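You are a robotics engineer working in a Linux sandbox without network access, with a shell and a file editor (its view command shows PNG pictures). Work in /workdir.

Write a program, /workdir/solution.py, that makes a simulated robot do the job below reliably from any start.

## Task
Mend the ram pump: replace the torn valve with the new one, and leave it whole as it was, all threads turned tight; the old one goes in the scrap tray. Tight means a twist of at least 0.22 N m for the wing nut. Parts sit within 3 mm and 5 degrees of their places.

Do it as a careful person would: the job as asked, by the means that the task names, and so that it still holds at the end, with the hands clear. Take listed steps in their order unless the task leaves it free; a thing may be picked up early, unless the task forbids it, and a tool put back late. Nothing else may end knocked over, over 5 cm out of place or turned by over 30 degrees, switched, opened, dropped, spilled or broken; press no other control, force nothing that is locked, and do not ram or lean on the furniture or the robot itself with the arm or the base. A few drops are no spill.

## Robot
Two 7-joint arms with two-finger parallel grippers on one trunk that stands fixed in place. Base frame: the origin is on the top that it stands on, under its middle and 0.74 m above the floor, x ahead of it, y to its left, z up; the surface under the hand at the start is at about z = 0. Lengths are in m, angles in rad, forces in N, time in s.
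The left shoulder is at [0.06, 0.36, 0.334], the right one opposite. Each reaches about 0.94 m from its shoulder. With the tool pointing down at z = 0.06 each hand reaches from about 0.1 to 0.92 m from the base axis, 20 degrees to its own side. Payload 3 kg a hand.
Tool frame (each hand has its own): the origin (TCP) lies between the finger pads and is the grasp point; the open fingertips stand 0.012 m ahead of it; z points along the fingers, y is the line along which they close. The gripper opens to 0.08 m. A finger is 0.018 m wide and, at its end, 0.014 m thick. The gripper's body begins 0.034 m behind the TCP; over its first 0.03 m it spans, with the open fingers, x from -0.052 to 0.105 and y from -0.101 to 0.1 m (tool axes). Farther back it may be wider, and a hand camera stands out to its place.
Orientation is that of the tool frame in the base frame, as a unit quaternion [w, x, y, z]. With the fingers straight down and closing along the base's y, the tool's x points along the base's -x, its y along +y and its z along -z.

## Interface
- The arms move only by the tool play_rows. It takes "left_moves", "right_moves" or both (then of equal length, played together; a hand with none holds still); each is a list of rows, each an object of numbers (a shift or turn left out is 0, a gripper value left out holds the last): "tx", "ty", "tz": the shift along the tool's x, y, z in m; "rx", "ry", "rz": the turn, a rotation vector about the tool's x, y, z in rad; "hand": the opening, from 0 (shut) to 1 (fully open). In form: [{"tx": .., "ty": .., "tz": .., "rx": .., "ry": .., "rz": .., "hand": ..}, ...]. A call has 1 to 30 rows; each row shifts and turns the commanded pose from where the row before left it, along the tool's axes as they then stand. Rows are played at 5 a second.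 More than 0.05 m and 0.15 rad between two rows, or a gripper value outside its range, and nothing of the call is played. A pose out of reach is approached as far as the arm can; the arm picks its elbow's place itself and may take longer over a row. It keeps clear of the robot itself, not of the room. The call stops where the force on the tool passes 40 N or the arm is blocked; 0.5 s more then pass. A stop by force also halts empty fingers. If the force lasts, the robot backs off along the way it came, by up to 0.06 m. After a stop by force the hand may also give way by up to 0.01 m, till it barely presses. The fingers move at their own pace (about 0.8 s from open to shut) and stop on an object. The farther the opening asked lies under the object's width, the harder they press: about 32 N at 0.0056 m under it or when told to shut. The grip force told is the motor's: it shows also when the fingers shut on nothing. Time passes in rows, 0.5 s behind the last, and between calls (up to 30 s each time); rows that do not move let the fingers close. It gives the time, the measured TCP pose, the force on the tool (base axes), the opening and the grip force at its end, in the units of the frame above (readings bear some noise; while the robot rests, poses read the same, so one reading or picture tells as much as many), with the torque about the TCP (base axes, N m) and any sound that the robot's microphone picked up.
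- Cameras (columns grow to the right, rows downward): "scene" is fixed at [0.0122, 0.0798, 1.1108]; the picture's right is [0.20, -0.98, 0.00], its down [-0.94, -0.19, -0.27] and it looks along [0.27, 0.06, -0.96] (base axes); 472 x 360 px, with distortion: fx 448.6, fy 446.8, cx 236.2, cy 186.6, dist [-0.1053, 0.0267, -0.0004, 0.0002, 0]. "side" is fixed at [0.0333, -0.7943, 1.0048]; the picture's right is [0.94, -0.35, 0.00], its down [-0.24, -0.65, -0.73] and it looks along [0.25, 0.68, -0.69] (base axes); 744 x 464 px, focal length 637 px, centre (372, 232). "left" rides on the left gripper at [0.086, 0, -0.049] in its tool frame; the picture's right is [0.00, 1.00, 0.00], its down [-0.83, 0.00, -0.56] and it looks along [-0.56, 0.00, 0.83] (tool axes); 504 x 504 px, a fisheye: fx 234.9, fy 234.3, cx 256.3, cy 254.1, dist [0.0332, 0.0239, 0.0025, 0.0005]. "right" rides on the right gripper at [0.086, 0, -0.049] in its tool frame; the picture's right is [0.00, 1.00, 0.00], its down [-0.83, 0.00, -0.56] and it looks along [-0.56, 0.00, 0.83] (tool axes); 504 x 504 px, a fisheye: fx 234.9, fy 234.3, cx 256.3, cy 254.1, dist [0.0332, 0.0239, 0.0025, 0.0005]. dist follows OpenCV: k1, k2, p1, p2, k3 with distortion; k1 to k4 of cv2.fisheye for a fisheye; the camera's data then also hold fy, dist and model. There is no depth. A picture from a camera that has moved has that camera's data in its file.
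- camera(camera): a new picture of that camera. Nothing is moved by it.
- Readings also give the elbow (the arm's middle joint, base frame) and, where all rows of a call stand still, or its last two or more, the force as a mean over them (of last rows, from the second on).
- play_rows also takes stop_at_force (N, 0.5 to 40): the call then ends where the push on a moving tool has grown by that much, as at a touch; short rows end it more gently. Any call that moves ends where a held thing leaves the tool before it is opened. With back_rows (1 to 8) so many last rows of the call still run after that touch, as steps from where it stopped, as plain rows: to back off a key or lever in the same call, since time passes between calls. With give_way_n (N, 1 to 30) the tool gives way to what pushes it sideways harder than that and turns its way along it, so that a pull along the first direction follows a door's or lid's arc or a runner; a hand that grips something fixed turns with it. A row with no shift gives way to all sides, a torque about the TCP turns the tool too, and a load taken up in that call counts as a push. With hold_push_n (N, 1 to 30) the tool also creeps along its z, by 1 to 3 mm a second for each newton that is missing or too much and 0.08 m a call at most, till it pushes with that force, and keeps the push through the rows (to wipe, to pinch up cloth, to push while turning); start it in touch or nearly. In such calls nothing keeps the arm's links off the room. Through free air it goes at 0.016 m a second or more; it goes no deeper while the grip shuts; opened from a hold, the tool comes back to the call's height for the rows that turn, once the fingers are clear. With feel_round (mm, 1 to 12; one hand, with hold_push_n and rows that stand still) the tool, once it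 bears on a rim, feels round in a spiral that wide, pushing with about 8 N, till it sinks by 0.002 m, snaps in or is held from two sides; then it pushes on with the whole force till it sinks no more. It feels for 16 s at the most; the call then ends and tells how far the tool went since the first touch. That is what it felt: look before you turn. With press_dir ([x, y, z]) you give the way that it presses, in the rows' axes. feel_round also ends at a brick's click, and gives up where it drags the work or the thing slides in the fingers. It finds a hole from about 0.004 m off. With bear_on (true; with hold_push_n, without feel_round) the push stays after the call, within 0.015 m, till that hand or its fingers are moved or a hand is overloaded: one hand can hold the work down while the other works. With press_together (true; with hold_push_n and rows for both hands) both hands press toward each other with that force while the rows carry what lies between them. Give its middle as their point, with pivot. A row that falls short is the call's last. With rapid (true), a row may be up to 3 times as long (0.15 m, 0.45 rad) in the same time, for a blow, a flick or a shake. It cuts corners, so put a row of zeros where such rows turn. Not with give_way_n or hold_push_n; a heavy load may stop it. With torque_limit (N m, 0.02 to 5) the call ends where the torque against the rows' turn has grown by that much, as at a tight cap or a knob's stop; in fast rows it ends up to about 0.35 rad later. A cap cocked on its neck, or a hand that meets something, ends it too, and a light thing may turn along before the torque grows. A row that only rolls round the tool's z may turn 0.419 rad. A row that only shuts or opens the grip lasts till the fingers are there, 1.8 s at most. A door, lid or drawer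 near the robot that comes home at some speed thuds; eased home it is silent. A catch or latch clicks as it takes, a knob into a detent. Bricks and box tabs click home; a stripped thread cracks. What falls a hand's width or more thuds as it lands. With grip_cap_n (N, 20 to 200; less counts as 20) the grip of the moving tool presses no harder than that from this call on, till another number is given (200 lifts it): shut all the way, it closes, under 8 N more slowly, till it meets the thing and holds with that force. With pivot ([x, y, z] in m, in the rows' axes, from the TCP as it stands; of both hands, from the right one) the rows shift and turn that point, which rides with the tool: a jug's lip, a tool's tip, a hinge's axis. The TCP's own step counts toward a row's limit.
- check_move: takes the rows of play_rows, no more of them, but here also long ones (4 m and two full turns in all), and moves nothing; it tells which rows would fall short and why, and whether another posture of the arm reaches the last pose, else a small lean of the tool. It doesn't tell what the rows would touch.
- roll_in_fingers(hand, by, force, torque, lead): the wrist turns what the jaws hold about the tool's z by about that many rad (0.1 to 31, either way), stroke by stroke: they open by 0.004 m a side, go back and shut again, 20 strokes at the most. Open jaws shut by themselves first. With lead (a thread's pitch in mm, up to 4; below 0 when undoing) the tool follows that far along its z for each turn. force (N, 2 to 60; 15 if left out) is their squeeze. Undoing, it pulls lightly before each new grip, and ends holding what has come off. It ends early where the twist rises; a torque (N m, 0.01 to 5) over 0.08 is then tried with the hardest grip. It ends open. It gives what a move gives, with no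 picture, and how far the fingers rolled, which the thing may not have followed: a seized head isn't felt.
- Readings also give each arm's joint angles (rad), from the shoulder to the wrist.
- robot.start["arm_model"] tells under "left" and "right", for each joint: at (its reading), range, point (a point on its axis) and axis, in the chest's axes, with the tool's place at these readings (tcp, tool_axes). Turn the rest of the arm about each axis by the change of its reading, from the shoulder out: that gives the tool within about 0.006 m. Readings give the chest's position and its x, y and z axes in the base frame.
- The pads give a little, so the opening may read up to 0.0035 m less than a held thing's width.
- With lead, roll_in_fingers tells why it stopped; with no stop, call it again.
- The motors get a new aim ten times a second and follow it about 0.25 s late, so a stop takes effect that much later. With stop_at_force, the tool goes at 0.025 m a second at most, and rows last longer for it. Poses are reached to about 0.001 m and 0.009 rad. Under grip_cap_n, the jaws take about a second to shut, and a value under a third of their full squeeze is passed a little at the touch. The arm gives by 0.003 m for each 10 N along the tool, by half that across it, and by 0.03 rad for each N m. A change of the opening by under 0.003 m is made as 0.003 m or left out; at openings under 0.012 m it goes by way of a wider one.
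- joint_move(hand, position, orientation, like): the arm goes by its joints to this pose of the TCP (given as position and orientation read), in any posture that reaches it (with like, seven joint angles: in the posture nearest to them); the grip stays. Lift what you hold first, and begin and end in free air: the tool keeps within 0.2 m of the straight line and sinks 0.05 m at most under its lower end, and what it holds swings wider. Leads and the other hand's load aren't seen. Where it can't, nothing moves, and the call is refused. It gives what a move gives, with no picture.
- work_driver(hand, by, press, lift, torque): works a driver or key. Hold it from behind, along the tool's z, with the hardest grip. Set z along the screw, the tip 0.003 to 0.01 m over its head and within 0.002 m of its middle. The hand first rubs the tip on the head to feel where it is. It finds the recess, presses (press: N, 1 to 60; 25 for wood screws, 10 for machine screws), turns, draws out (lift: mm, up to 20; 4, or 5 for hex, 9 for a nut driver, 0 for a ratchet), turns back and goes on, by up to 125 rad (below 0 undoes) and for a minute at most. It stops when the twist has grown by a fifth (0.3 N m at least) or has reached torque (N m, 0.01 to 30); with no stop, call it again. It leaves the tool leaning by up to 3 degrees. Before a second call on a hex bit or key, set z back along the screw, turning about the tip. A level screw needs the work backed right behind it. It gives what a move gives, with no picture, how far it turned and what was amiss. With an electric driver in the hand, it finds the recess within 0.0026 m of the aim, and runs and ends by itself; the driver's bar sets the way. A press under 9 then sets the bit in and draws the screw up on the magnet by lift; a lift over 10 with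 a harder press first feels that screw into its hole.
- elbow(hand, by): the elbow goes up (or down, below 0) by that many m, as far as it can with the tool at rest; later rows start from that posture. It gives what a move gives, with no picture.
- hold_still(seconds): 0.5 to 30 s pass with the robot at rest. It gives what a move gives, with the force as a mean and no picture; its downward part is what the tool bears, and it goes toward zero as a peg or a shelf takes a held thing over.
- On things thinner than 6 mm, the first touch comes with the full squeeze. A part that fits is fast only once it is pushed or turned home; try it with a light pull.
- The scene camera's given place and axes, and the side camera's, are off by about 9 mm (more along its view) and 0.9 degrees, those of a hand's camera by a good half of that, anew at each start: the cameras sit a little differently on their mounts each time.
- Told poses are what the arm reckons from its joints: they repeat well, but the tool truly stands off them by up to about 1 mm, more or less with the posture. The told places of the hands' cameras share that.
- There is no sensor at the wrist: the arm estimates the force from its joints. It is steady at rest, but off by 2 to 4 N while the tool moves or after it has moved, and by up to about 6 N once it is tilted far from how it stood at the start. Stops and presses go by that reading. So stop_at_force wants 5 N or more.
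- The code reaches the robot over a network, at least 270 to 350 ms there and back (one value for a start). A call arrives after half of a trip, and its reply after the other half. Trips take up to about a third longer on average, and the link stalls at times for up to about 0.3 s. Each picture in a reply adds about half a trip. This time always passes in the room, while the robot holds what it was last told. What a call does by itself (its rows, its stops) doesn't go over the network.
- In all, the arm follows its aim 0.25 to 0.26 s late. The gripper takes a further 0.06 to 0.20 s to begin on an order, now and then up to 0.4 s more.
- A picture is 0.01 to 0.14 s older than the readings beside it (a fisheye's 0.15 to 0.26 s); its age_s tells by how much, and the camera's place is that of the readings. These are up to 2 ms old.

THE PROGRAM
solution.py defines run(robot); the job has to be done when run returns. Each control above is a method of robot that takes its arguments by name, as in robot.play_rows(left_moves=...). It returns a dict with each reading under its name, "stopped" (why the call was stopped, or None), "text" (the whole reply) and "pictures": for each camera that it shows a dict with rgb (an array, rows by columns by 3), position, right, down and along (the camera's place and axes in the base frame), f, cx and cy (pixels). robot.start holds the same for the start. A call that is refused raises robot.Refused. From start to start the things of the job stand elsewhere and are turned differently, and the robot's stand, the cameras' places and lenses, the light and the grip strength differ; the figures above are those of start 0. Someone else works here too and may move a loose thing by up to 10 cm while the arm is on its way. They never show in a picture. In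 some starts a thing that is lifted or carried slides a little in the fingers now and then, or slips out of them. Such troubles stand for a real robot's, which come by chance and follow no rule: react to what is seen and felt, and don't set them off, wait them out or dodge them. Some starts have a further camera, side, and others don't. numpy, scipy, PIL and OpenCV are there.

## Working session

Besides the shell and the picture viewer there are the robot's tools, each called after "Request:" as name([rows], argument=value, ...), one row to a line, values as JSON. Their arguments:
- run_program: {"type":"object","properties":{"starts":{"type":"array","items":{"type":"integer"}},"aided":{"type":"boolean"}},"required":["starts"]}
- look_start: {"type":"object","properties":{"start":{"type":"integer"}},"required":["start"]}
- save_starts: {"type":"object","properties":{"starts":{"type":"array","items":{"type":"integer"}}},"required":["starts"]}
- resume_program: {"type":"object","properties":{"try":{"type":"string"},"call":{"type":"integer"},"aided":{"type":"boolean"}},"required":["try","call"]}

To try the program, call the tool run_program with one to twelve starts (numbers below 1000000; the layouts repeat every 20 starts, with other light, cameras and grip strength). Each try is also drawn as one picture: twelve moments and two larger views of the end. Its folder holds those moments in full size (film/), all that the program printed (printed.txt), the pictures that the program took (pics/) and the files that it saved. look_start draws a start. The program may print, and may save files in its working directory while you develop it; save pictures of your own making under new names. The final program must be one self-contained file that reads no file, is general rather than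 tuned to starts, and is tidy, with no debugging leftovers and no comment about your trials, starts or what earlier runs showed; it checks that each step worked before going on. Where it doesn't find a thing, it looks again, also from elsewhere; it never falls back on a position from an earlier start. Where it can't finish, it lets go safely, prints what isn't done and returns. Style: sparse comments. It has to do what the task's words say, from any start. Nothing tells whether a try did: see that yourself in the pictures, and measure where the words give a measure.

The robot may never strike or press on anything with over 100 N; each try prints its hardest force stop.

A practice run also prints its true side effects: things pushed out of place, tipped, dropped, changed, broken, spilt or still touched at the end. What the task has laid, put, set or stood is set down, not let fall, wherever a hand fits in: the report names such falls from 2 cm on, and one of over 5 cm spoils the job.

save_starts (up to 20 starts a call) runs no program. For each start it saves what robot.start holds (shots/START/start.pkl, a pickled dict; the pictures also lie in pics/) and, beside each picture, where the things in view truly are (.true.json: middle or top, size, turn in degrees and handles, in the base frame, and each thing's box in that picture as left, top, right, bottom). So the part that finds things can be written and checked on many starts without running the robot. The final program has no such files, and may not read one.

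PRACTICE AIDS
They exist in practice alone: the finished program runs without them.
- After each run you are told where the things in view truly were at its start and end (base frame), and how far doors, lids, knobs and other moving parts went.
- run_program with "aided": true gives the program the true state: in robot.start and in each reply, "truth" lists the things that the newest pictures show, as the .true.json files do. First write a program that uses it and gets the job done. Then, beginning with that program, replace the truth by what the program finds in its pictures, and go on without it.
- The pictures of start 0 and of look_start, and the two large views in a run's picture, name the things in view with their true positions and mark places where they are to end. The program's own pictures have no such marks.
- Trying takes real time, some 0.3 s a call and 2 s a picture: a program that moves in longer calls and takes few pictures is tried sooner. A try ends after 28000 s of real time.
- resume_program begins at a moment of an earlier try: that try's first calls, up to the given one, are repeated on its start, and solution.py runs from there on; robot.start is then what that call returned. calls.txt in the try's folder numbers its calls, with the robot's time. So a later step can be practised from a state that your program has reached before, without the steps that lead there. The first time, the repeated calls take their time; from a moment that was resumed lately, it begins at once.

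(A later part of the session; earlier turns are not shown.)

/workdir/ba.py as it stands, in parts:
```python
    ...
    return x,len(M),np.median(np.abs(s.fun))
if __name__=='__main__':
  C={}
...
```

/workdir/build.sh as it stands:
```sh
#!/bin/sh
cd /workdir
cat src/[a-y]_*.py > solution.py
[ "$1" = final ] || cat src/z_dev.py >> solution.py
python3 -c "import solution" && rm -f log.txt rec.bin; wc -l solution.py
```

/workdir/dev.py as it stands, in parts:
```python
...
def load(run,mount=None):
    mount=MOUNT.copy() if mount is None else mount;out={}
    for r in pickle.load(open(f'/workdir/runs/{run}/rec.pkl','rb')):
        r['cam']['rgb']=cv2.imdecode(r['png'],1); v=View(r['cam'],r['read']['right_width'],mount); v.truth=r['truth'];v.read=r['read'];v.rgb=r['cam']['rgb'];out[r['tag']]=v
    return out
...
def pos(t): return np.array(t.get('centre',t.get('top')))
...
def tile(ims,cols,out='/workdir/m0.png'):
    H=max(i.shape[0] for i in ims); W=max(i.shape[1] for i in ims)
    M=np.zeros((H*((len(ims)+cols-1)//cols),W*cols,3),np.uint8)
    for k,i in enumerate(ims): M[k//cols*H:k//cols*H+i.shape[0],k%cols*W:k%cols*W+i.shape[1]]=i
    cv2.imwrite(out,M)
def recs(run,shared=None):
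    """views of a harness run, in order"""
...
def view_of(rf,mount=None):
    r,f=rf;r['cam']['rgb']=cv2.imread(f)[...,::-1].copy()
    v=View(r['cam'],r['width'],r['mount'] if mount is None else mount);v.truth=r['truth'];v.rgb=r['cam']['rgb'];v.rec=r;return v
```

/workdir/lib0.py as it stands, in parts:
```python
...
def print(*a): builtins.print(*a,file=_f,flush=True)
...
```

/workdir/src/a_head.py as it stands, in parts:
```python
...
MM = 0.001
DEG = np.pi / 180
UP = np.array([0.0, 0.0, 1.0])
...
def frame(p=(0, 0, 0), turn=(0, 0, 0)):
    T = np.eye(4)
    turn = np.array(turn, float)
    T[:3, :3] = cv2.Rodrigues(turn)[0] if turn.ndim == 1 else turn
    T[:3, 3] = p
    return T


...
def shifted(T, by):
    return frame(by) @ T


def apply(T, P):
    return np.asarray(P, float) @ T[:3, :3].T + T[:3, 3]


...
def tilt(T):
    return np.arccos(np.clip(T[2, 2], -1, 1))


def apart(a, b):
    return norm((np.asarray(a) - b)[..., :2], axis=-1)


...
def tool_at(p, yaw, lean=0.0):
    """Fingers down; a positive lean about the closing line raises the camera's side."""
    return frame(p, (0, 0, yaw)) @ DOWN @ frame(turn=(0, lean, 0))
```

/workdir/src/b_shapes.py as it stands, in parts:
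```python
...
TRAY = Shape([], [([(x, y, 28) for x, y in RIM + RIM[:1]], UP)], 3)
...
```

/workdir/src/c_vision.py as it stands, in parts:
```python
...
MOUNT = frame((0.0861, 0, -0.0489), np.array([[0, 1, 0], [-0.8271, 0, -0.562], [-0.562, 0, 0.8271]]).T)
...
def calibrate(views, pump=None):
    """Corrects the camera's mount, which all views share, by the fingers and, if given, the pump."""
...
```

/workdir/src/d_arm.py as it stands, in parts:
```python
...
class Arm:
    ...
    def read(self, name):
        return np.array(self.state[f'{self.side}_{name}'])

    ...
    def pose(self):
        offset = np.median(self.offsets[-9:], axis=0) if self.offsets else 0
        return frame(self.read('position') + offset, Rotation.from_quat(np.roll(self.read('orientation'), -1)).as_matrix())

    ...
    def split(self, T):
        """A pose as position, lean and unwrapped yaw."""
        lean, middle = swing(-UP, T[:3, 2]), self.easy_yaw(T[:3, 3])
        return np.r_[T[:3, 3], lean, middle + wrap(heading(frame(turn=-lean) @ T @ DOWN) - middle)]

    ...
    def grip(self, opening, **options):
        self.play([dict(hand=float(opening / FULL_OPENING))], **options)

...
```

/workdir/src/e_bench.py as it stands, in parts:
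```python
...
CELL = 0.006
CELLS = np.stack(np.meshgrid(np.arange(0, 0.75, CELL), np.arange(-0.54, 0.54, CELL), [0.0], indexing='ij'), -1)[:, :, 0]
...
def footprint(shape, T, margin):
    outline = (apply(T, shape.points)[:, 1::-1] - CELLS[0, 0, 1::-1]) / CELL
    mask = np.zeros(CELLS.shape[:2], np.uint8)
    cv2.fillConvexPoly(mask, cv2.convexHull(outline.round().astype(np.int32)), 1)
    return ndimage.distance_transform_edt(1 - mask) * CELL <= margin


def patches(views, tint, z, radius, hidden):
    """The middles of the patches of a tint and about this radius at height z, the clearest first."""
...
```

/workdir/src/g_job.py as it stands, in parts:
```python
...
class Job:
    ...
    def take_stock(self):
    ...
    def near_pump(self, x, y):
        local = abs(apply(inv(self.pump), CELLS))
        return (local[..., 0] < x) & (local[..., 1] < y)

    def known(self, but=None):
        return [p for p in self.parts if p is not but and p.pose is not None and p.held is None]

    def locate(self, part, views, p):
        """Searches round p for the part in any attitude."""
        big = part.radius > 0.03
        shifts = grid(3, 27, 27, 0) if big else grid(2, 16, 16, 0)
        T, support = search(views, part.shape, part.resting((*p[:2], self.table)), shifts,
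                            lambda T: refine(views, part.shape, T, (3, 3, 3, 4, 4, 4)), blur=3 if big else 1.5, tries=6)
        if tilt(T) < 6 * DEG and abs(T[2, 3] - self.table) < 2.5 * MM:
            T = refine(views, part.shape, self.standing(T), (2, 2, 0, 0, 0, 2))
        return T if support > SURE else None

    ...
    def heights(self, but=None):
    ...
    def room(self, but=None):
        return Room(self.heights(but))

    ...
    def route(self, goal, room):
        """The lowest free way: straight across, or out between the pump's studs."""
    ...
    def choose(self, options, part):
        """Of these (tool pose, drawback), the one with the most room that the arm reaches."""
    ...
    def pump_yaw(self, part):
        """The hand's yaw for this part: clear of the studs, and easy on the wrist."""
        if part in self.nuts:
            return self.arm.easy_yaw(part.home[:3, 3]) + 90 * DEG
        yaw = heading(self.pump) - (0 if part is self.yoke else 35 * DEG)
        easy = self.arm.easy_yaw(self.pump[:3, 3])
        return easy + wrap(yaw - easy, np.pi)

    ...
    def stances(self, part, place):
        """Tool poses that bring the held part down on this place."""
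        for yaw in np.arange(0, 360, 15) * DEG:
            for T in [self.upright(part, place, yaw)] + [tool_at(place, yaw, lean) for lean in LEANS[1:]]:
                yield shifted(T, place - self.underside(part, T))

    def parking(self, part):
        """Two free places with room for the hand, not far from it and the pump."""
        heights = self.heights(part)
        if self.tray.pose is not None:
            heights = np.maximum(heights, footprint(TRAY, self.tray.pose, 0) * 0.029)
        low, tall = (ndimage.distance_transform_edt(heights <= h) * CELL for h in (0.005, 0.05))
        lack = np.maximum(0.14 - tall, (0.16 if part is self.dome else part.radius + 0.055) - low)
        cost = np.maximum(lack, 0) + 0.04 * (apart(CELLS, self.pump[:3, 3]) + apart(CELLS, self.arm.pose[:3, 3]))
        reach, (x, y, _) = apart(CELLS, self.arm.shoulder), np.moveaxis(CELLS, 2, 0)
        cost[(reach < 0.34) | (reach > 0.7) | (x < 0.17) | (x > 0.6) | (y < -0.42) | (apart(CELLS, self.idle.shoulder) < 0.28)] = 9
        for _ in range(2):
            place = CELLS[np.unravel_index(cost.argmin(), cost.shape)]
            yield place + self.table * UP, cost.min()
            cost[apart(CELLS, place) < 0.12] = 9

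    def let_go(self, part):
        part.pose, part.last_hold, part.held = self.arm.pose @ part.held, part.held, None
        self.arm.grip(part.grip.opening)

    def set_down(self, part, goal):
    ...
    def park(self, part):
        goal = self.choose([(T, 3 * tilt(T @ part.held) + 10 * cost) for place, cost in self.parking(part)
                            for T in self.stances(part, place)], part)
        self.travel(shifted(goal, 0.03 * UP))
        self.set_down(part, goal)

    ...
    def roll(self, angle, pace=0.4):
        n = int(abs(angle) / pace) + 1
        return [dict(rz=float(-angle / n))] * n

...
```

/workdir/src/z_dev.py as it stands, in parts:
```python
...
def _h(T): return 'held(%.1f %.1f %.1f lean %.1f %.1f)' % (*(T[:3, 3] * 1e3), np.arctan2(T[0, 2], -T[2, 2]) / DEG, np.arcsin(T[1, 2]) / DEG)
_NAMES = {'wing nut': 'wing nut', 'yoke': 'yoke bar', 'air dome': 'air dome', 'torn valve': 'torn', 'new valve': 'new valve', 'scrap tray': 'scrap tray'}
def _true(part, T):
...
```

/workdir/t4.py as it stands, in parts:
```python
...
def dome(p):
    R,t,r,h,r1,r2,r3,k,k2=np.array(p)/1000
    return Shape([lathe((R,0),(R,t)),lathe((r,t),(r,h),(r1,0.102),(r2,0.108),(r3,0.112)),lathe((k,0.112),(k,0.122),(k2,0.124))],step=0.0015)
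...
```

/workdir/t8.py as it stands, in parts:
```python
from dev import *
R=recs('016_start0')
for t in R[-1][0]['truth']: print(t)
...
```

```bash
cd /workdir && cat > t9.py <<'EOF'
from dev import *
np.set_printoptions(precision=0,suppress=True,linewidth=220)
class Fake:
    def __init__(s,n): s.start=pickle.load(open(f'shots/{n}/start.pkl','rb'))
    def check_move(s,**k): assert len(k['right_moves'])<=30; return {}
def setpose(j,T,w):
    j.arm.state=dict(j.arm.state,right_position=T[:3,3],right_orientation=np.roll(Rotation.from_matrix(T[:3,:3]).as_quat(),1),right_width=w)
def job(run,n):
    R=recs(run); m=MOUNT.copy(); V=[view_of(r,m) for r in R[:9]]; calibrate(V)
    tr={t['name']:t for v in V for t in v.truth}
    j=Job(Fake(n)); p=frame((*pos(tr['air dome'])[:2],0),(0,0,np.pi/2)); p=calibrate(V,calibrate(V,p))
    j.find_pump=lambda:(setattr(j,'pump',p),V)[1]
    def hunt(part,views):
        for q in patches(views,part.tint,*part.patch,j.near_pump(.04,.04))[:3]:
            t0=time.time();part.pose=j.locate(part,views[:3],q)
            if part.pose is not None: print(part.name,part.pose[:3,3]*1e3,'%.1fs'%(time.time()-t0)); return []
    j.hunt=hunt; j.take_stock(); return j
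if __name__=='__main__':
  ims=[]
  for run,n in (('016_start0',0),('016_start9',9),('016_start11',11)):
    j=job(run,n)
    for part in (*j.nuts,j.yoke,j.dome,j.torn):
        part.grip=part.grips[0]; T=tool_at(apply(part.pose,part.grip.height*UP),j.pump_yaw(part)); part.held=inv(T)@part.pose; part.on_pump=False
        setpose(j,shifted(T,(part.lead+.012+(.0075 if part in j.nuts else 0))*UP),part.grip.span); t0=time.time()
        if part is j.torn: opts=[(T,4*abs(x)) for x in (0,-.025,.025) for T in j.stances(part,apply(j.tray.pose,(x,0,.004)))]
        else: opts=[(T,3*tilt(T@part.held)+10*c) for pl,c in j.parking(part) for T in j.stances(part,pl)]
        g=j.choose(opts,part); r=j.route(shifted(g,.03*UP),j.room())
        print(part.name,j.arm.split(g)*np.r_[1e3,1e3,1e3,[1/DEG]*4],'z',np.array([T[2,3] for T in r])*1e3,'%.1fs'%(time.time()-t0))
        part.pose=g@part.held;part.held=None
    h=j.heights(); ims.append(cv2.resize(cv2.applyColorMap((np.clip(h/.28,0,1)**.5*255).astype(np.uint8)[::-1,::-1],cv2.COLORMAP_TURBO),None,fx=2.5,fy=2.5,interpolation=0))
  tile(ims,3)
EOF
python3 t9.py
```

```text
new valve [263. 119.   0.] 0.6s
scrap tray [ 316. -124.   -4.] 0.5s
wing nut [582.  78.  15.   0.  -0.   0.  90.] z [231. 231. 231. 217. 182. 175. 161. 154. 140. 140.  65.  65.  65.  65.  45.] 0.5s
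wing nut [ 408. -240.   15.    0.   -0.    0.   90.] z [252. 252. 231. 231. 231. 231. 224. 217. 182. 182. 182. 182. 182. 182. 182. 140.  65.  45.] 0.4s
yoke [ 558. -252.   14.    0.   -0.    0.   60.] z [231. 231. 224. 224. 224. 217. 217. 217. 217. 217. 217. 217. 217. 217. 161.  64.  64.  44.] 0.6s
air dome [174.  12.  92.   0.   0.  -0. 120.] z [203. 203. 203. 203. 196. 189. 189. 175. 143. 143. 143. 143. 143. 143. 122.] 0.6s
torn valve [ 316. -123.   20.    0.   -0.    0.   60.] z [231. 231. 231. 231. 189. 175. 119.  84.  70.  70.  50.] 0.6s
new valve [402. -45.   0.] 0.6s
scrap tray [ 201. -256.    0.] 0.5s
wing nut [462.  42.  15.   0.  -0.   0.  90.] z [231. 231. 231. 217. 217. 182. 175. 175. 175. 175. 175. 168.  77.  77.  65.  45.] 0.4s
wing nut [546.  84.  15.   0.  -0.   0.  90.] z [231. 231. 217. 217. 182. 182. 182. 182. 154.  65.  65.  65.  65.  65.  65.  45.] 0.4s
yoke [564. -60.  14.   0.  -0.   0.  75.] z [229. 224. 224. 217. 210. 196. 189. 182. 182. 182. 182.  64.  64.  64.  44.] 0.5s
air dome [ 408. -330.   92.    0.   -0.    0.   45.] z [203. 203. 203. 203. 203. 203. 203. 224. 224. 224. 224. 217. 182. 175. 161. 161. 161. 147. 143. 143. 143. 122.] 0.7s
torn valve [ 221. -229.   30.  -21.   21.    0.   45.] z [189. 196. 196. 196. 196. 196. 196. 161. 112.  98.  98.  91.  75.  75.  75.  75.  60.] 0.6s
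new valve [473. 162.   0.] 0.6s
scrap tray [119. 103.   0.] 0.4s
wing nut [312. -84.  15.   0.  -0.   0.  90.] z [231. 231. 224. 224. 217. 196. 196. 189. 182. 126.  77.  65.  65.  65.  45.] 0.4s
wing nut [558. 126.  15.   0.  -0.   0.  90.] z [231. 231. 231. 231. 259. 259. 259. 259. 259. 182. 175. 168. 140.  65.  65.  45.] 0.4s
yoke [ 414. -186.   14.    0.   -0.    0.   75.] z [231. 231. 224. 224. 224. 224. 224. 182. 182. 182. 182. 175.  64.  64.  64.  44.] 0.6s
air dome [ 594. -210.   92.    0.   -0.    0.   60.] z [203. 203. 203. 203. 203. 203. 203. 203. 294. 294. 294. 294. 294. 294. 294. 210. 182. 168. 142. 122.] 0.7s
torn valve [131. 122.  29.  17.  17.  -0. 135.] z [189. 196. 196. 203. 203. 210. 210. 210. 210. 210. 210. 210. 252. 252.  59.] 0.7s
```

View /workdir/m0.png

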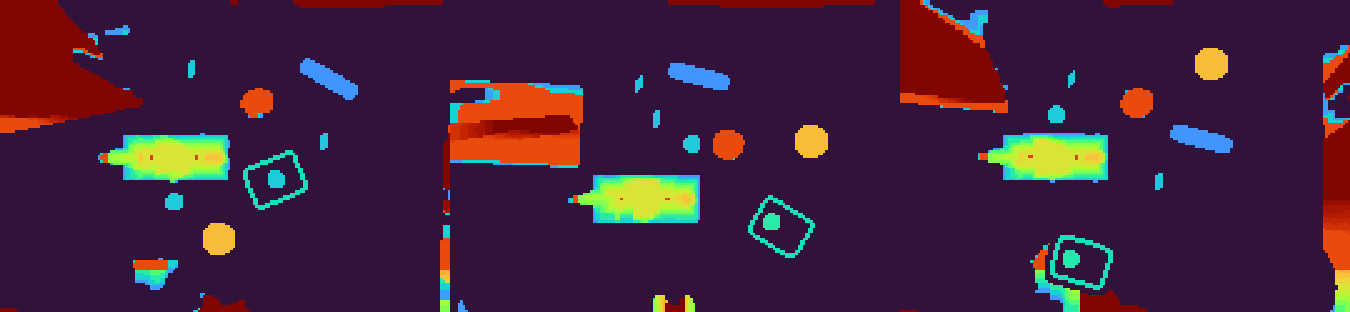

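```bash
cd /workdir && python3 - <<'EOF'
s=open('src/g_job.py').read()
a=s.index('    def parking'); b=s.index('    def let_go')
s=s[:a]+'''    def parking(self, part):
        """Two free places with room for the hand, not far from it and the pump, each with its cost."""
        heights, others = self.heights(part), [p for p in (*self.known(part), self.tray) if p.pose is not None]
        if self.tray in others:
            heights = np.maximum(heights, footprint(TRAY, self.tray.pose, 0) * 0.029)
        if part is not self.dome and self.dome.on_pump:
            heights = np.maximum(heights, (apart(CELLS, next(self.parking(self.dome))[0]) < self.dome.radius) * 0.124)
        low, tall = (ndimage.distance_transform_edt(heights <= h) * CELL for h in (0.005, 0.05))
        lacks = [0.13 - tall, part.radius + 0.05 - low, 0 * low]
        lacks += [0.15 - apart(CELLS, other.pose[:3, 3]) for other in others if part is self.dome]
        cost = np.max(lacks, axis=0) + 0.04 * (apart(CELLS, self.pump[:3, 3]) + apart(CELLS, self.arm.pose[:3, 3]))
        reach, (x, y, _) = apart(CELLS, self.arm.shoulder), np.moveaxis(CELLS, 2, 0)
        cost[(reach < 0.34) | (reach > 0.7) | (x < 0.17) | (x > 0.6) | (y < -0.42) | (apart(CELLS, self.idle.shoulder) < 0.28)] = 9
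        for _ in range(2):
            place = CELLS[np.unravel_index(cost.argmin(), cost.shape)]
            yield place + self.table * UP, cost.min()
            cost[apart(CELLS, place) < 0.12] = 9

'''+s[b:]
s=s.replace("abs(T[2, 3] - self.table) < 2.5 * MM:","T[2, 3] < self.table + 2.5 * MM:")
s=s.replace("3 * tilt(T @ part.held) + 10 * cost","3 * tilt(T @ part.held) + 30 * cost")
open('src/g_job.py','w').write(s)
EOF
python3 t9.py | cut -c1-170; ./build.sh
```

```text
new valve [263. 119.   0.] 0.6s
scrap tray [ 317. -124.    0.] 0.5s
wing nut [ 420. -228.   15.    0.    0.   -0.  105.] z [231. 231. 224. 217. 196. 182. 182. 182. 182. 182. 182. 182. 133.  45.] 0.5s
wing nut [ 510. -246.   15.    0.   -0.    0.   60.] z [252. 252. 224. 224. 224. 217. 217. 217. 217. 217. 217. 217. 217. 217. 182. 161.  65.  65.  45.] 0.5s
yoke [ 402. -360.   14.    0.   -0.    0.   45.] z [231. 231. 231. 231. 231. 231. 217. 182. 182. 182. 161.  77.  77.  77.  77.  77.  77.  77.  77.  44.] 0.7s
air dome [564.  78.  92.   0.  -0.   0.  90.] z [203. 203. 203. 203. 189. 161. 161. 161. 122.] 0.6s
torn valve [ 317. -124.   24.    0.   -0.    0.   60.] z [231. 231. 231. 231. 189. 175. 119.  84.  70.  70.  54.] 0.6s
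new valve [402. -45.   0.] 0.6s
scrap tray [ 201. -256.    0.] 0.5s
wing nut [552. -54.  15.   0.  -0.   0.  75.] z [231. 231. 224. 217. 182. 182. 182. 182. 182. 182. 182. 182. 182. 175. 168. 140.  65.  45.] 0.5s
wing nut [ 396. -300.   15.    0.   -0.    0.   60.] z [231. 231. 224. 217. 217. 217. 217. 217. 217. 217. 217. 217. 217. 217. 217. 175. 161.  65.  65.  45.] 0.5s
yoke [ 534. -318.   14.    0.   -0.    0.   45.] z [229. 224. 224. 224. 217. 217. 217. 217. 217. 217. 217. 217. 217. 182. 182. 182.  64.  64.  44.] 0.6s
air dome [468.  90.  92.   0.  -0.   0.  90.] z [203. 203. 203. 203. 189. 175. 143. 143. 122.] 0.6s
torn valve [ 221. -229.   30.  -21.   21.    0.   45.] z [189. 196. 196. 196. 196. 196. 196. 161. 112.  98.  98.  91.  75.  75.  75.  75.  60.] 0.7s
new valve [473. 162.   0.] 0.6s
scrap tray [119. 103.   0.] 0.4s
wing nut [ 360. -120.   15.    0.   -0.    0.   90.] z [231. 231. 224. 224. 210. 196. 189. 182. 182. 182. 182. 182. 175. 168.  45.] 0.5s
wing nut [ 414. -186.   15.    0.   -0.    0.   75.] z [231. 231. 231. 231. 231. 231. 217. 203. 182. 182. 182. 182. 182. 182. 182.  65.  65.  45.] 0.4s
yoke [ 558. -192.   14.    0.   -0.    0.   60.] z [231. 231. 224. 224. 224. 217. 217. 217. 217. 217. 217. 217. 217. 217. 140.  64.  44.] 0.6s
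air dome [228. -12.  92.   0.   0.  -0. 105.] z [203. 203. 203. 203. 196. 196. 196. 189. 154. 142. 142. 142. 122.] 0.6s
torn valve [132. 123.  29.  12.  21.  -0. 150.] z [189. 196. 196. 203. 203. 203. 203. 203. 175. 175. 175. 175. 175. 175. 175. 175.  59.] 0.7s
1255 solution.py
```

Request:
run_program(starts=[1,2,3,4,5,6,8,9,10,11], aided=true)

```text
start 1: the program ran to its end; ended at 878 s after 617 calls; force stops 0; side effects: none; picture: runs/019_start1/film.png
truly, at the start (base frame, m): new valve middle [0.264, -0.103, 0.011], turned 59.0 degrees; air dome middle [0.37, 0.07, 0.132], turned -90.0 degrees; yoke bar middle [0.37, 0.07, 0.187], turned -90.0 degrees; wing nut middle [0.37, 0.125, 0.202], turned -90.0 degrees; wing nut middle [0.37, 0.015, 0.202], turned -90.0 degrees; ram scrap top [0.405, -0.276, 0.004], turned -103.0 degrees; leaflet middle [0.611, 0.37, 0.133], turned -105.0 degrees; tin oiler middle [0.5, -0.13, 0.088], turned -86.0 degrees
truly, at the end (base frame, m): new valve middle [0.37, 0.071, 0.081], turned 41.0 degrees; air dome middle [0.52, 0.105, 0.031], turned 30.0 degrees; yoke bar middle [0.559, -0.396, 0.005], turned -135.0 degrees; wing nut middle [0.193, 0.109, 0.011], turned -150.0 degrees; wing nut middle [0.204, 0.0, 0.011], turned -2.0 degrees; torn valve middle [0.405, -0.278, 0.015], turned -130.0 degrees; ram scrap top [0.405, -0.276, 0.004], turned -103.0 degrees; tin oiler middle [0.5, -0.13, 0.088], turned -86.0 degrees; leaflet middle [0.61, 0.371, 0.133], turned -105.0 degrees
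Trying again: a move was stopped: stopped in row 1 (right hand): the held thing left the tool; the commanded pose is now the measured one
Trying again: there is no room for the hand at the air dome
Trying again: there is no room for the hand at the air dome
Trying again: there is no room for the hand at the air dome

start 2: the program ran to its end; ended at 2320 s after 1594 calls; force stops 1, the hardest at 40 N; side effects: none; picture: runs/019_start2/film.png
truly, at the start (base frame, m): new valve middle [0.217, -0.065, 0.011], turned 17.0 degrees; air dome middle [0.37, 0.07, 0.132], turned -90.0 degrees; yoke bar middle [0.37, 0.07, 0.187], turned -90.0 degrees; wing nut middle [0.37, 0.125, 0.202], turned -90.0 degrees; wing nut middle [0.37, 0.015, 0.202], turned -90.0 degrees; ram scrap top [0.359, -0.141, 0.004], turned 174.0 degrees; leaflet middle [0.653, 0.259, 0.133], turned -100.0 degrees; tin oiler middle [0.5, -0.13, 0.088], turned -86.0 degrees
truly, at the end (base frame, m): new valve middle [0.369, 0.069, 0.081], turned -64.0 degrees; air dome middle [0.37, 0.071, 0.132], turned -92.0 degrees; yoke bar middle [0.371, 0.07, 0.188], turned -90.0 degrees; wing nut middle [0.558, -0.389, 0.011], turned -45.0 degrees; wing nut middle [0.37, 0.015, 0.199], turned -175.0 degrees; torn valve middle [0.357, -0.14, 0.015], turned -84.0 degrees; ram scrap top [0.359, -0.141, 0.004], turned 174.0 degrees; scrap tray middle [0.359, -0.141, 0.014], turned 174.0 degrees; tin oiler middle [0.5, -0.13, 0.088], turned -86.0 degrees; leaflet middle [0.653, 0.259, 0.133], turned -100.0 degrees
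Trying again: the new valve did not go home
Trying again: a wing nut does not come tight
Trying again: a wing nut does not come tight
Trying again: a move was stopped: stopped in row 6 (right hand): the force on the tool passed its limit at 40 N (the readings are from after the stop); the commanded pose is now the measured one

start 3: the program ran to its end; ended at 1217 s after 961 calls; force stops 1, the hardest at 40 N; side effects: none; picture: runs/019_start3/film.png
truly, at the start (base frame, m): new valve middle [0.142, 0.106, 0.011], turned 94.0 degrees; air dome middle [0.32, 0.17, 0.132], turned -90.0 degrees; yoke bar middle [0.32, 0.17, 0.187], turned -90.0 degrees; wing nut middle [0.32, 0.225, 0.202], turned -90.0 degrees; wing nut middle [0.32, 0.115, 0.202], turned -90.0 degrees; ram scrap top [0.26, -0.091, 0.004], turned -62.0 degrees; leaflet middle [0.505, 0.364, 0.133], turned -86.0 degrees
truly, at the end (base frame, m): new valve middle [0.173, 0.011, 0.011], turned 90.0 degrees; air dome middle [0.39, -0.192, 0.062], turned -70.0 degrees; yoke bar middle [0.553, -0.234, 0.005], turned -120.0 degrees; wing nut middle [0.599, -0.106, 0.011], turned 179.0 degrees; wing nut middle [0.599, 0.03, 0.011], turned 119.0 degrees; torn valve middle [0.26, -0.089, 0.015], turned 36.0 degrees; ram scrap top [0.259, -0.091, 0.004], turned -62.0 degrees; scrap tray middle [0.259, -0.091, 0.014], turned -62.0 degrees; tin oiler middle [0.45, -0.03, 0.088], turned -86.0 degrees
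Not done: the new valve keeps going wrong

start 4: the program ran to its end; ended at 3254 s after 2235 calls; force stops 0; side effects: none; picture: runs/019_start4/film.png
truly, at the start (base frame, m): new valve middle [0.206, 0.055, 0.011], turned -102.0 degrees; air dome middle [0.32, 0.07, 0.132], turned -90.0 degrees; yoke bar middle [0.32, 0.07, 0.187], turned -90.0 degrees; wing nut middle [0.32, 0.125, 0.202], turned -90.0 degrees; wing nut middle [0.32, 0.015, 0.202], turned -90.0 degrees; ram scrap top [0.116, -0.146, 0.004], turned -34.0 degrees; leaflet middle [0.607, 0.356, 0.133], turned -96.0 degrees; tin oiler middle [0.45, -0.13, 0.088], turned -86.0 degrees
truly, at the end (base frame, m): new valve middle [0.32, 0.069, 0.081], turned -50.0 degrees; air dome middle [0.321, 0.071, 0.132], turned -90.0 degrees; yoke bar middle [0.321, 0.07, 0.188], turned -90.0 degrees; wing nut middle [0.593, -0.223, 0.011], turned 135.0 degrees; wing nut middle [0.32, 0.015, 0.2], turned -170.0 degrees; torn valve middle [0.114, -0.15, 0.015], turned -75.0 degrees; ram scrap top [0.116, -0.146, 0.004], turned -34.0 degrees; tin oiler middle [0.45, -0.13, 0.088], turned -86.0 degrees; scrap tray middle [0.116, -0.146, 0.014], turned -34.0 degrees
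Trying again: a wing nut does not come tight
Trying again: a wing nut does not come tight
Trying again: a wing nut does not come tight
Trying again: a wing nut does not come tight

start 5: the program ran to its end; ended at 2697 s after 1844 calls; force stops 0; side effects: none; picture: runs/019_start5/film.png
truly, at the start (base frame, m): new valve middle [0.215, -0.079, 0.011], turned -25.0 degrees; air dome middle [0.32, 0.02, 0.132], turned -90.0 degrees; yoke bar middle [0.32, 0.02, 0.187], turned -90.0 degrees; wing nut middle [0.32, 0.075, 0.202], turned -90.0 degrees; wing nut middle [0.32, -0.035, 0.202], turned -90.0 degrees; ram scrap top [0.249, -0.242, 0.004], turned -114.0 degrees; leaflet middle [0.623, 0.212, 0.133], turned -88.0 degrees; tin oiler middle [0.45, -0.18, 0.088], turned -86.0 degrees
truly, at the end (base frame, m): new valve middle [0.319, 0.02, 0.081], turned 28.0 degrees; air dome middle [0.32, 0.02, 0.132], turned -90.0 degrees; yoke bar middle [0.32, 0.02, 0.188], turned -89.0 degrees; wing nut middle [0.6, -0.125, 0.011], turned 151.0 degrees; wing nut middle [0.32, -0.035, 0.2], turned -174.0 degrees; torn valve middle [0.257, -0.22, 0.015], turned -99.0 degrees; ram scrap top [0.249, -0.242, 0.004], turned -114.0 degrees; tin oiler middle [0.45, -0.18, 0.088], turned -86.0 degrees; scrap tray middle [0.249, -0.242, 0.014], turned -114.0 degrees; leaflet middle [0.623, 0.212, 0.133], turned -88.0 degrees
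Trying again: the new valve is not where it should be
Trying again: a wing nut does not come tight
Trying again: a wing nut does not come tight
Trying again: a wing nut does not come tight

start 6: the program ran to its end; ended at 1759 s after 1288 calls; force stops 0; side effects: none; picture: runs/019_start6/film.png
truly, at the start (base frame, m): new valve middle [0.285, -0.195, 0.011], turned -20.0 degrees; air dome middle [0.37, 0.12, 0.132], turned -90.0 degrees; yoke bar middle [0.37, 0.12, 0.187], turned -90.0 degrees; wing nut middle [0.37, 0.175, 0.202], turned -90.0 degrees; wing nut middle [0.37, 0.065, 0.202], turned -90.0 degrees; ram scrap top [0.431, -0.223, 0.004], turned -118.0 degrees; tin oiler middle [0.5, -0.08, 0.088], turned -86.0 degrees; scrap tray middle [0.431, -0.223, 0.014], turned -118.0 degrees
truly, at the end (base frame, m): new valve middle [0.285, -0.195, 0.011], turned -20.0 degrees; air dome middle [0.37, 0.12, 0.132], turned -90.0 degrees; yoke bar middle [0.37, 0.12, 0.187], turned -90.0 degrees; wing nut middle [0.37, 0.175, 0.202], turned -90.0 degrees; wing nut middle [0.287, 0.1, 0.007], turned -135.0 degrees; ram scrap top [0.431, -0.223, 0.004], turned -118.0 degrees; tin oiler middle [0.5, -0.08, 0.088], turned -86.0 degrees; scrap tray middle [0.431, -0.223, 0.014], turned -118.0 degrees
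Trying again: a move was stopped: stopped in row 7 (right hand): the held thing left the tool; the commanded pose is now the measured one
Trying again: the wing nut was not found
Trying again: the wing nut was not found
Trying again: the wing nut was not found

start 8: the program ran to its end; ended at 802 s after 564 calls; force stops 5, the hardest at 50 N; side effects: ram leaflet is still touched; picture: runs/019_start8/film.png
truly, at the start (base frame, m): new valve middle [0.241, 0.016, 0.011], turned -52.0 degrees; air dome middle [0.37, 0.12, 0.132], turned -90.0 degrees; yoke bar middle [0.37, 0.12, 0.187], turned -90.0 degrees; wing nut middle [0.37, 0.175, 0.202], turned -90.0 degrees; wing nut middle [0.37, 0.065, 0.202], turned -90.0 degrees; ram scrap top [0.127, -0.091, 0.004], turned -11.0 degrees; leaflet middle [0.62, 0.287, 0.133], turned -99.0 degrees; tin oiler middle [0.5, -0.08, 0.088], turned -86.0 degrees
truly, at the end (base frame, m): new valve middle [0.37, 0.119, 0.081], turned 18.0 degrees; air dome middle [0.37, 0.121, 0.132], turned -90.0 degrees; yoke bar middle [0.514, -0.311, 0.005], turned -121.0 degrees; wing nut middle [0.425, -0.235, 0.011], turned 149.0 degrees; wing nut middle [0.186, 0.095, 0.011], turned -152.0 degrees; torn valve middle [0.15, -0.097, 0.015], turned -128.0 degrees; ram scrap top [0.127, -0.091, 0.004], turned -11.0 degrees; leaflet middle [0.621, 0.288, 0.133], turned -99.0 degrees; tin oiler middle [0.5, -0.08, 0.088], turned -86.0 degrees
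Trying again: the yoke is not where it should be
Trying again: a move was stopped: stopped in row 1 (right hand): the force on the tool passed its limit at 48 N (the readings are from after the stop); the commanded pose is now the measured one
Trying again: a move was stopped: stopped in row 1 (right hand): the force on the tool passed its limit at 46 N (the readings are from after the stop); the commanded pose is now the measured one
Trying again: a move was stopped: stopped in row 3 (right hand): the force on the tool passed its limit at 40 N (the readings are from after the stop); the commanded pose is now the measured one

start 9: the program ran to its end; ended at 821 s after 580 calls; force stops 0; side effects: none; picture: runs/019_start9/film.png
truly, at the start (base frame, m): new valve middle [0.401, -0.044, 0.011], turned -125.0 degrees; air dome middle [0.27, 0.07, 0.132], turned -90.0 degrees; yoke bar middle [0.27, 0.07, 0.187], turned -90.0 degrees; wing nut middle [0.27, 0.125, 0.202], turned -90.0 degrees; wing nut middle [0.27, 0.015, 0.202], turned -90.0 degrees; ram scrap top [0.2, -0.259, 0.004], turned -121.0 degrees; leaflet middle [0.454, 0.436, 0.133], turned -93.0 degrees
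truly, at the end (base frame, m): new valve middle [0.401, -0.044, 0.011], turned -125.0 degrees; air dome middle [0.467, 0.09, 0.062], turned -55.0 degrees; yoke bar middle [0.54, -0.318, 0.005], turned -135.0 degrees; wing nut middle [0.55, -0.061, 0.011], turned 15.0 degrees; wing nut middle [0.4, -0.29, 0.011], turned 150.0 degrees; torn valve middle [0.213, -0.24, 0.015], turned -94.0 degrees; ram scrap top [0.2, -0.259, 0.004], turned -121.0 degrees; tin oiler middle [0.401, -0.13, 0.088], turned -84.0 degrees; scrap tray middle [0.2, -0.259, 0.014], turned -121.0 degrees
Trying again: there is no room for the hand at the new valve
Trying again: there is no room for the hand at the new valve
Trying again: there is no room for the hand at the new valve
Trying again: there is no room for the hand at the new valve

start 10: the program ran to its end; ended at 636 s after 453 calls; force stops 4, the hardest at 54 N; side effects: ram leaflet is still touched; picture: runs/019_start10/film.png
truly, at the start (base frame, m): new valve middle [0.107, 0.118, 0.011], turned -169.0 degrees; air dome middle [0.27, 0.12, 0.132], turned -90.0 degrees; yoke bar middle [0.27, 0.12, 0.187], turned -90.0 degrees; wing nut middle [0.27, 0.175, 0.202], turned -90.0 degrees; wing nut middle [0.27, 0.065, 0.202], turned -90.0 degrees; ram scrap top [0.262, -0.15, 0.004], turned -61.0 degrees; leaflet middle [0.472, 0.393, 0.133], turned -78.0 degrees; tin oiler middle [0.4, -0.08, 0.088], turned -86.0 degrees
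truly, at the end (base frame, m): new valve middle [0.107, 0.118, 0.011], turned -169.0 degrees; air dome middle [0.269, 0.12, 0.132], turned -90.0 degrees; yoke bar middle [0.347, 0.116, 0.005], turned -85.0 degrees; wing nut middle [0.479, -0.229, 0.011], turned 151.0 degrees; wing nut middle [0.384, -0.246, 0.011], turned -165.0 degrees; ram scrap top [0.262, -0.15, 0.004], turned -61.0 degrees; leaflet middle [0.474, 0.394, 0.133], turned -78.0 degrees; tin oiler middle [0.4, -0.08, 0.088], turned -86.0 degrees
Trying again: a move was stopped: stopped in row 4 (right hand): the held thing left the tool; the commanded pose is now the measured one
Trying again: a move was stopped: stopped in row 1 (right hand): the force on the tool passed its limit at 54 N (the readings are from after the stop); the commanded pose is now the measured one
Trying again: a move was stopped: stopped in row 1 (right hand): the force on the tool passed its limit at 46 N (the readings are from after the stop); the commanded pose is now the measured one
Trying again: a move was stopped: stopped in row 1 (right hand): the force on the tool passed its limit at 54 N (the readings are from after the stop); the commanded pose is now the measured one

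start 11: the program ran to its end; ended at 911 s after 603 calls; force stops 1, the hardest at 40 N; side effects: ram dome is still touched; picture: runs/019_start11/film.png
truly, at the start (base frame, m): new valve middle [0.474, 0.162, 0.011], turned 88.0 degrees; air dome middle [0.37, 0.17, 0.132], turned -90.0 degrees; yoke bar middle [0.37, 0.17, 0.187], turned -90.0 degrees; wing nut middle [0.37, 0.225, 0.202], turned -90.0 degrees; wing nut middle [0.37, 0.115, 0.202], turned -90.0 degrees; ram scrap top [0.118, 0.106, 0.004], turned 74.0 degrees; tin oiler middle [0.5, -0.03, 0.088], turned -86.0 degrees; leaflet middle [0.597, 0.481, 0.133], turned -96.0 degrees
truly, at the end (base frame, m): new valve middle [0.371, 0.17, 0.081], turned -50.0 degrees; air dome middle [0.37, 0.169, 0.132], turned -89.0 degrees; yoke bar middle [0.468, -0.197, 0.005], turned -120.0 degrees; wing nut middle [0.559, 0.127, 0.011], turned 180.0 degrees; wing nut middle [0.36, -0.114, 0.011], turned 179.0 degrees; torn valve middle [0.125, 0.128, 0.015], turned 20.0 degrees; ram scrap top [0.118, 0.106, 0.004], turned 74.0 degrees; tin oiler middle [0.5, -0.03, 0.088], turned -86.0 degrees; scrap tray middle [0.118, 0.106, 0.014], turned 74.0 degrees; leaflet middle [0.597, 0.481, 0.133], turned -96.0 degrees
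Trying again: the air dome did not go home
Trying again: the air dome did not go home
Trying again: the air dome did not go home
Trying again: the air dome did not go home
```

```bash
cd /workdir && awk '/> take_off torn/{f=1} f' runs/019_start4/log.txt | cut -c1-200 | grep -v close_on | head -95
```

```text
 426  603  > take_off torn valve
 434  616   . {'stop_at_force': 8} z89.8 F [-0.7, -1.0, 0.7] Mz -0.06 w 0.0365 
 442  625   check_hold held(-0.1 -0.0 19.2 lean 0.4 -0.2) q0.45 alt 0.45 held(0.1 0.0 18.7 lean 2.1 -0.2) ok w15.0 TRUE-est [-0.8 -0.7  0.6] tilt 0/0
 442  625  > discard torn valve
 443  625   choose [ 122.1 -137.6   29.5  -26.    15.     0.    60. ]
 447  632   confirm scrap tray q0.80 TRUE-est [-0.6  1.2  0.1] tilt 0/0
 451  636   confirm scrap tray q0.77 TRUE-est [-0.6  1.1  0.1] tilt 0/0
 453  638   check_hold held(-0.3 -0.1 19.2 lean 0.4 -0.2) q0.47 alt 0.47 held(0.0 -0.0 18.8 lean 1.3 -0.2) ok w15.0 TRUE-est [-0.8 -1.5  0.9] tilt 30/30
 454  643   . {'stop_at_force': 6} z29.0 F [-0.6, -2.5, -0.8] Mz 0.31 w 0.015 stopped in row 15 TOUCH
 458  646   confirm torn valve q0.64 TRUE-est [-1.  -1.   0.2] tilt 0/0
 458  646  > pick_up new valve
 459  646   choose [206.7  55.6  19.4   0.   -0.    0.    0. ]
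 464  654   confirm new valve q0.84 TRUE-est [-0.8 -0.2  0.2] tilt 0/0
 467  657   confirm new valve q0.83 TRUE-est [-1.1 -0.2  0.2] tilt 0/0
 468  661   . {'stop_at_force': 8} z19.5 F [-1.8, -0.9, -1.0] Mz 0.14 w 0.0359 
 476  670   check_hold held(-1.0 -0.1 20.2 lean 0.2 0.1) q0.64 alt 0.64 held(-1.3 -0.0 19.9 lean 1.7 0.1) ok w13.5 TRUE-est [-1.5 -0.8  0.6] tilt 0/0
 476  670  > fit new valve
 483  679   check_hold held(-1.1 0.0 20.2 lean 0.2 0.1) q0.69 alt 0.70 held(-1.6 -0.0 20.1 lean 2.2 0.1) ok w13.5 TRUE-est [-1.4 -1.2  0.2] tilt 0/0
 488  688   . {'stop_at_force': 7} z89.9 F [-1.7, -1.4, 0.7] Mz 0.06 w 0.0154 stopped in row 16 TOUCH
 488  688   lower_home off home [-0.2  0.4 -0.2] F[-1.7 -1.4  0.7]
 492  691   confirm new valve q0.72 TRUE-est [ 0.1 -0.5  0.2] tilt 0/0
 492  691  > pick_up air dome
 493  691   choose [486.4  30.8  92.4   0.    0.   -0.  105. ]
 500  701   confirm air dome q0.69 TRUE-est [-0.5  0.1  0.1] tilt 0/0
 503  704   confirm air dome q0.70 TRUE-est [-0.4  0.1  0.1] tilt 0/0
 504  708   . {'stop_at_force': 8} z92.6 F [-1.1, -1.7, -0.6] Mz 0.13 w 0.08 
 509  713   check_hold held(-0.7 0.3 92.8 lean 0.3 -0.1) q0.67 alt 0.68 held(-0.6 0.3 91.8 lean 0.6 -0.2) ok w56.8 TRUE-est [-0.9 -1.   0.4] tilt 0/0
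 509  713  > fit air dome
 514  720   check_hold held(-0.3 0.4 92.8 lean 0.3 -0.1) q0.68 alt 0.71 held(-0.1 0.4 91.9 lean 0.1 -0.1) ok w56.8 TRUE-est [-0.1 -0.5 -0.1] tilt 0/0
 518  726   . {'stop_at_force': 7} z162.8 F [-1.7, -0.7, -3.4] Mz 0.13 w 0.0568 stopped in row 7 TOUCH
 518  726   lower_home off home [0.6 0.7 0.1] F[-1.7 -0.7 -3.4]
 522  730   confirm air dome q0.69 TRUE-est [-0.2 -1.2  0.1] tilt 0/0
 522  730  > pick_up yoke
 523  730   choose [ 528.4 -342.3   13.4    0.    -0.     0.    44.7]
 529  740   confirm yoke q0.77 TRUE-est [-0.7  0.3  0.1] tilt 0/0
 532  743   confirm yoke q0.74 TRUE-est [-0.5  0.3  0.1] tilt 0/0
 533  747   . {'stop_at_force': 8} z13.1 F [-0.8, -2.6, 0.9] Mz 0.1 w 0.05 
 541  755   check_hold held(0.0 0.1 13.1 lean 0.2 0.2) q0.65 alt 0.65 held(0.0 -0.0 13.2 lean 0.2 0.2) ok w29.6 TRUE-est [-0.6 -0.  -0.2] tilt 0/0
 541  755  > fit yoke
 549  767   check_hold held(-0.2 0.1 13.1 lean 0.5 0.2) q0.72 alt 0.72 held(-0.2 0.1 13.2 lean 0.5 0.2) ok w29.6 TRUE-est [-0.8  0.1  0.1] tilt 0/1
 554  776   . {'stop_at_force': 7} z195.5 F [-0.1, -3.3, -1.3] Mz 0.1 w 0.0296 stopped in row 14 TOUCH
 554  776   lower_home off home [-0.7 -0.5  0.4] F[-0.1 -3.3 -1.3]
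 558  780   confirm yoke q0.68 TRUE-est [-0.2 -0.4  0.1] tilt 0/0
 558  780  > pick_up wing nut
 559  780   choose [ 395.8 -287.7   14.9    0.    -0.     0.    60.2]
 564  788   confirm wing nut q0.60 TRUE-est [-0.8 -0.6  0.6] tilt 0/0
 567  791   confirm wing nut q0.63 TRUE-est [-0.8 -0.3  0.6] tilt 0/0
 568  795   . {'stop_at_force': 8} z16.1 F [-1.0, -1.9, -0.9] Mz 0.09 w 0.0557 
 576  804   check_hold held(0.4 -0.1 14.7 lean 0.1 -0.1) q0.61 alt 0.61 held(0.9 -0.0 14.5 lean -0.9 -0.1) ok w39.3 TRUE-est [-0.8 -0.2  0.5] tilt 0/0
 576  804  > fit wing nut
 581  812   check_hold held(0.4 0.1 14.7 lean 0.1 -0.1) q0.70 alt 0.70 held(0.7 0.0 14.3 lean 1.1 -0.0) ok w39.3 TRUE-est [ 0.1 -0.2  0.3] tilt 0/0
 586  819   . {'stop_at_force': 7} z214.6 F [-2.8, -0.7, 0.5] Mz 0.11 w 0.0393 stopped in row 5 TOUCH
 586  819   lower_home off home [-0.2 -0.   7.9] F[-2.8 -0.7  0.5]
 586  819   > screw wing nut
 588  823    is_free False F[  4.1   7.4 -10.7]
 593  829    see_nut h6.86 y-79.3 q0.71 TRUE-est [-0.5 -0.4 -0.3] tilt 0/0
 603  843    see_nut h6.15 y99.4 q0.73 TRUE-est [-0.5 -0.4  0.5] tilt 0/0
 611  856    see_nut h5.63 y-79.8 q0.73 TRUE-est [-0.5 -0.4 -0. ] tilt 0/0
 625  874    see_nut h4.92 y100.2 q0.72 TRUE-est [-0.5 -0.4 -0.3] tilt 0/0
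 633  886    see_nut h4.41 y-79.3 q0.74 TRUE-est [-0.5 -0.4  0.2] tilt 0/0
 641  899    see_nut h3.84 y99.5 q0.73 TRUE-est [-0.5 -0.4 -0.2] tilt 0/0
 650  913    see_nut h3.20 y-79.6 q0.73 TRUE-est [-0.5 -0.4  0.4] tilt 0/0
 659  926    see_nut h2.55 y100.0 q0.73 TRUE-est [-0.5 -0.4  0.1] tilt 0/0
 667  938    see_nut h2.11 y-79.5 q0.72 TRUE-est [-0.5 -0.4 -0.5] tilt 0/0
 678  953    see_nut h1.22 y100.6 q0.71 TRUE-est [-0.5 -0.4  0.4] tilt 0/0
 690  970    see_nut h0.69 y-79.4 q0.72 TRUE-est [-0.5 -0.4 -0.1] tilt 0/0
 690  970  > tighten wing nut
 695  979   see_nut h0.35 y-81.3 q0.64 TRUE-est [-0.5 -0.4  0.3] tilt 0/0
 701  991   . {'torque_limit': 0.55} z208.0 F [0.0, -1.9, -0.8] Mz 0.05 w 0.0245 
 703  993   wrench False y-169.7 Mz 0.08
 710 1009   . {'torque_limit': 0.55} z207.0 F [-2.2, -1.1, -0.6] Mz 0.11 w 0.0245 
 711 1010   . {'torque_limit': 0.55} z207.0 F [-2.2, -0.4, -1.2] Mz 0.11 w 0.0245 
 713 1012   wrench False y10.5 Mz 0.07
 721 1029   . {'torque_limit': 0.55} z206.2 F [-2.7, -1.9, -2.2] Mz 0.11 w 0.0245 
 722 1030   . {'torque_limit': 0.55} z206.1 F [-2.3, -0.7, -1.1] Mz 0.05 w 0.0247 
 724 1033   wrench False y-169.9 Mz 0.03
 730 1047   . {'torque_limit': 0.55} z205.7 F [-2.1, -1.8, 0.4] Mz 0.11 w 0.0245 
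 731 1048   . {'torque_limit': 0.55} z205.6 F [-1.7, -3.5, -0.2] Mz 0.04 w 0.0249 
 733 1051   wrench False y10.0 Mz 0.03
 739 1065   . {'torque_limit': 0.55} z205.5 F [-1.0, -1.4, -0.7] Mz 0.09 w 0.0245 
 740 1066   . {'torque_limit': 0.55} z205.4 F [-1.9, -2.1, -0.5] Mz 0.05 w 0.0245 
 742 1069   wrench False y-169.5 Mz 0.09
 748 1083   . {'torque_limit': 0.55} z204.6 F [-2.2, -2.2, -0.4] Mz 0.05 w 0.0247 
 749 1084   . {'torque_limit': 0.55} z204.6 F [-0.7, -1.8, -0.4] Mz 0.08 w 0.0245 
 751 1086   wrench False y10.5 Mz 0.03
 751 1086   !! TROUBLE in tighten : a wing nut does not come tight | q0.64 tool (320.3 15.1 204.4 y162 t179.7) w 0.0564
 751 1086  > recover wing nut
 753 1089  > hunt wing nut
 765 1102   seen_on_pump True q0.66
 765 1102  hunt (320.5 15.6 189.3 y-170 t1.5) pump=True TRUE-est [-0.6 -0.4  0.2] tilt 0/1
 765 1102  > take_off wing nut
 769 1108   see_nut h-2.64 y-169.7 q0.66 TRUE-est [-0.5 -0.4  0.2] tilt 0/0
 775 1119   . {'torque_limit': 1.2} z204.0 F [-1.7, -1.8, -2.0] Mz -0.06 w 0.0253 
 777 1122   wrench False y-109.9 Mz 0.1
 781 1126   see_nut h-2.42 y-108.1 q0.61 TRUE-est [-0.5 -0.4  0. ] tilt 0/0
```

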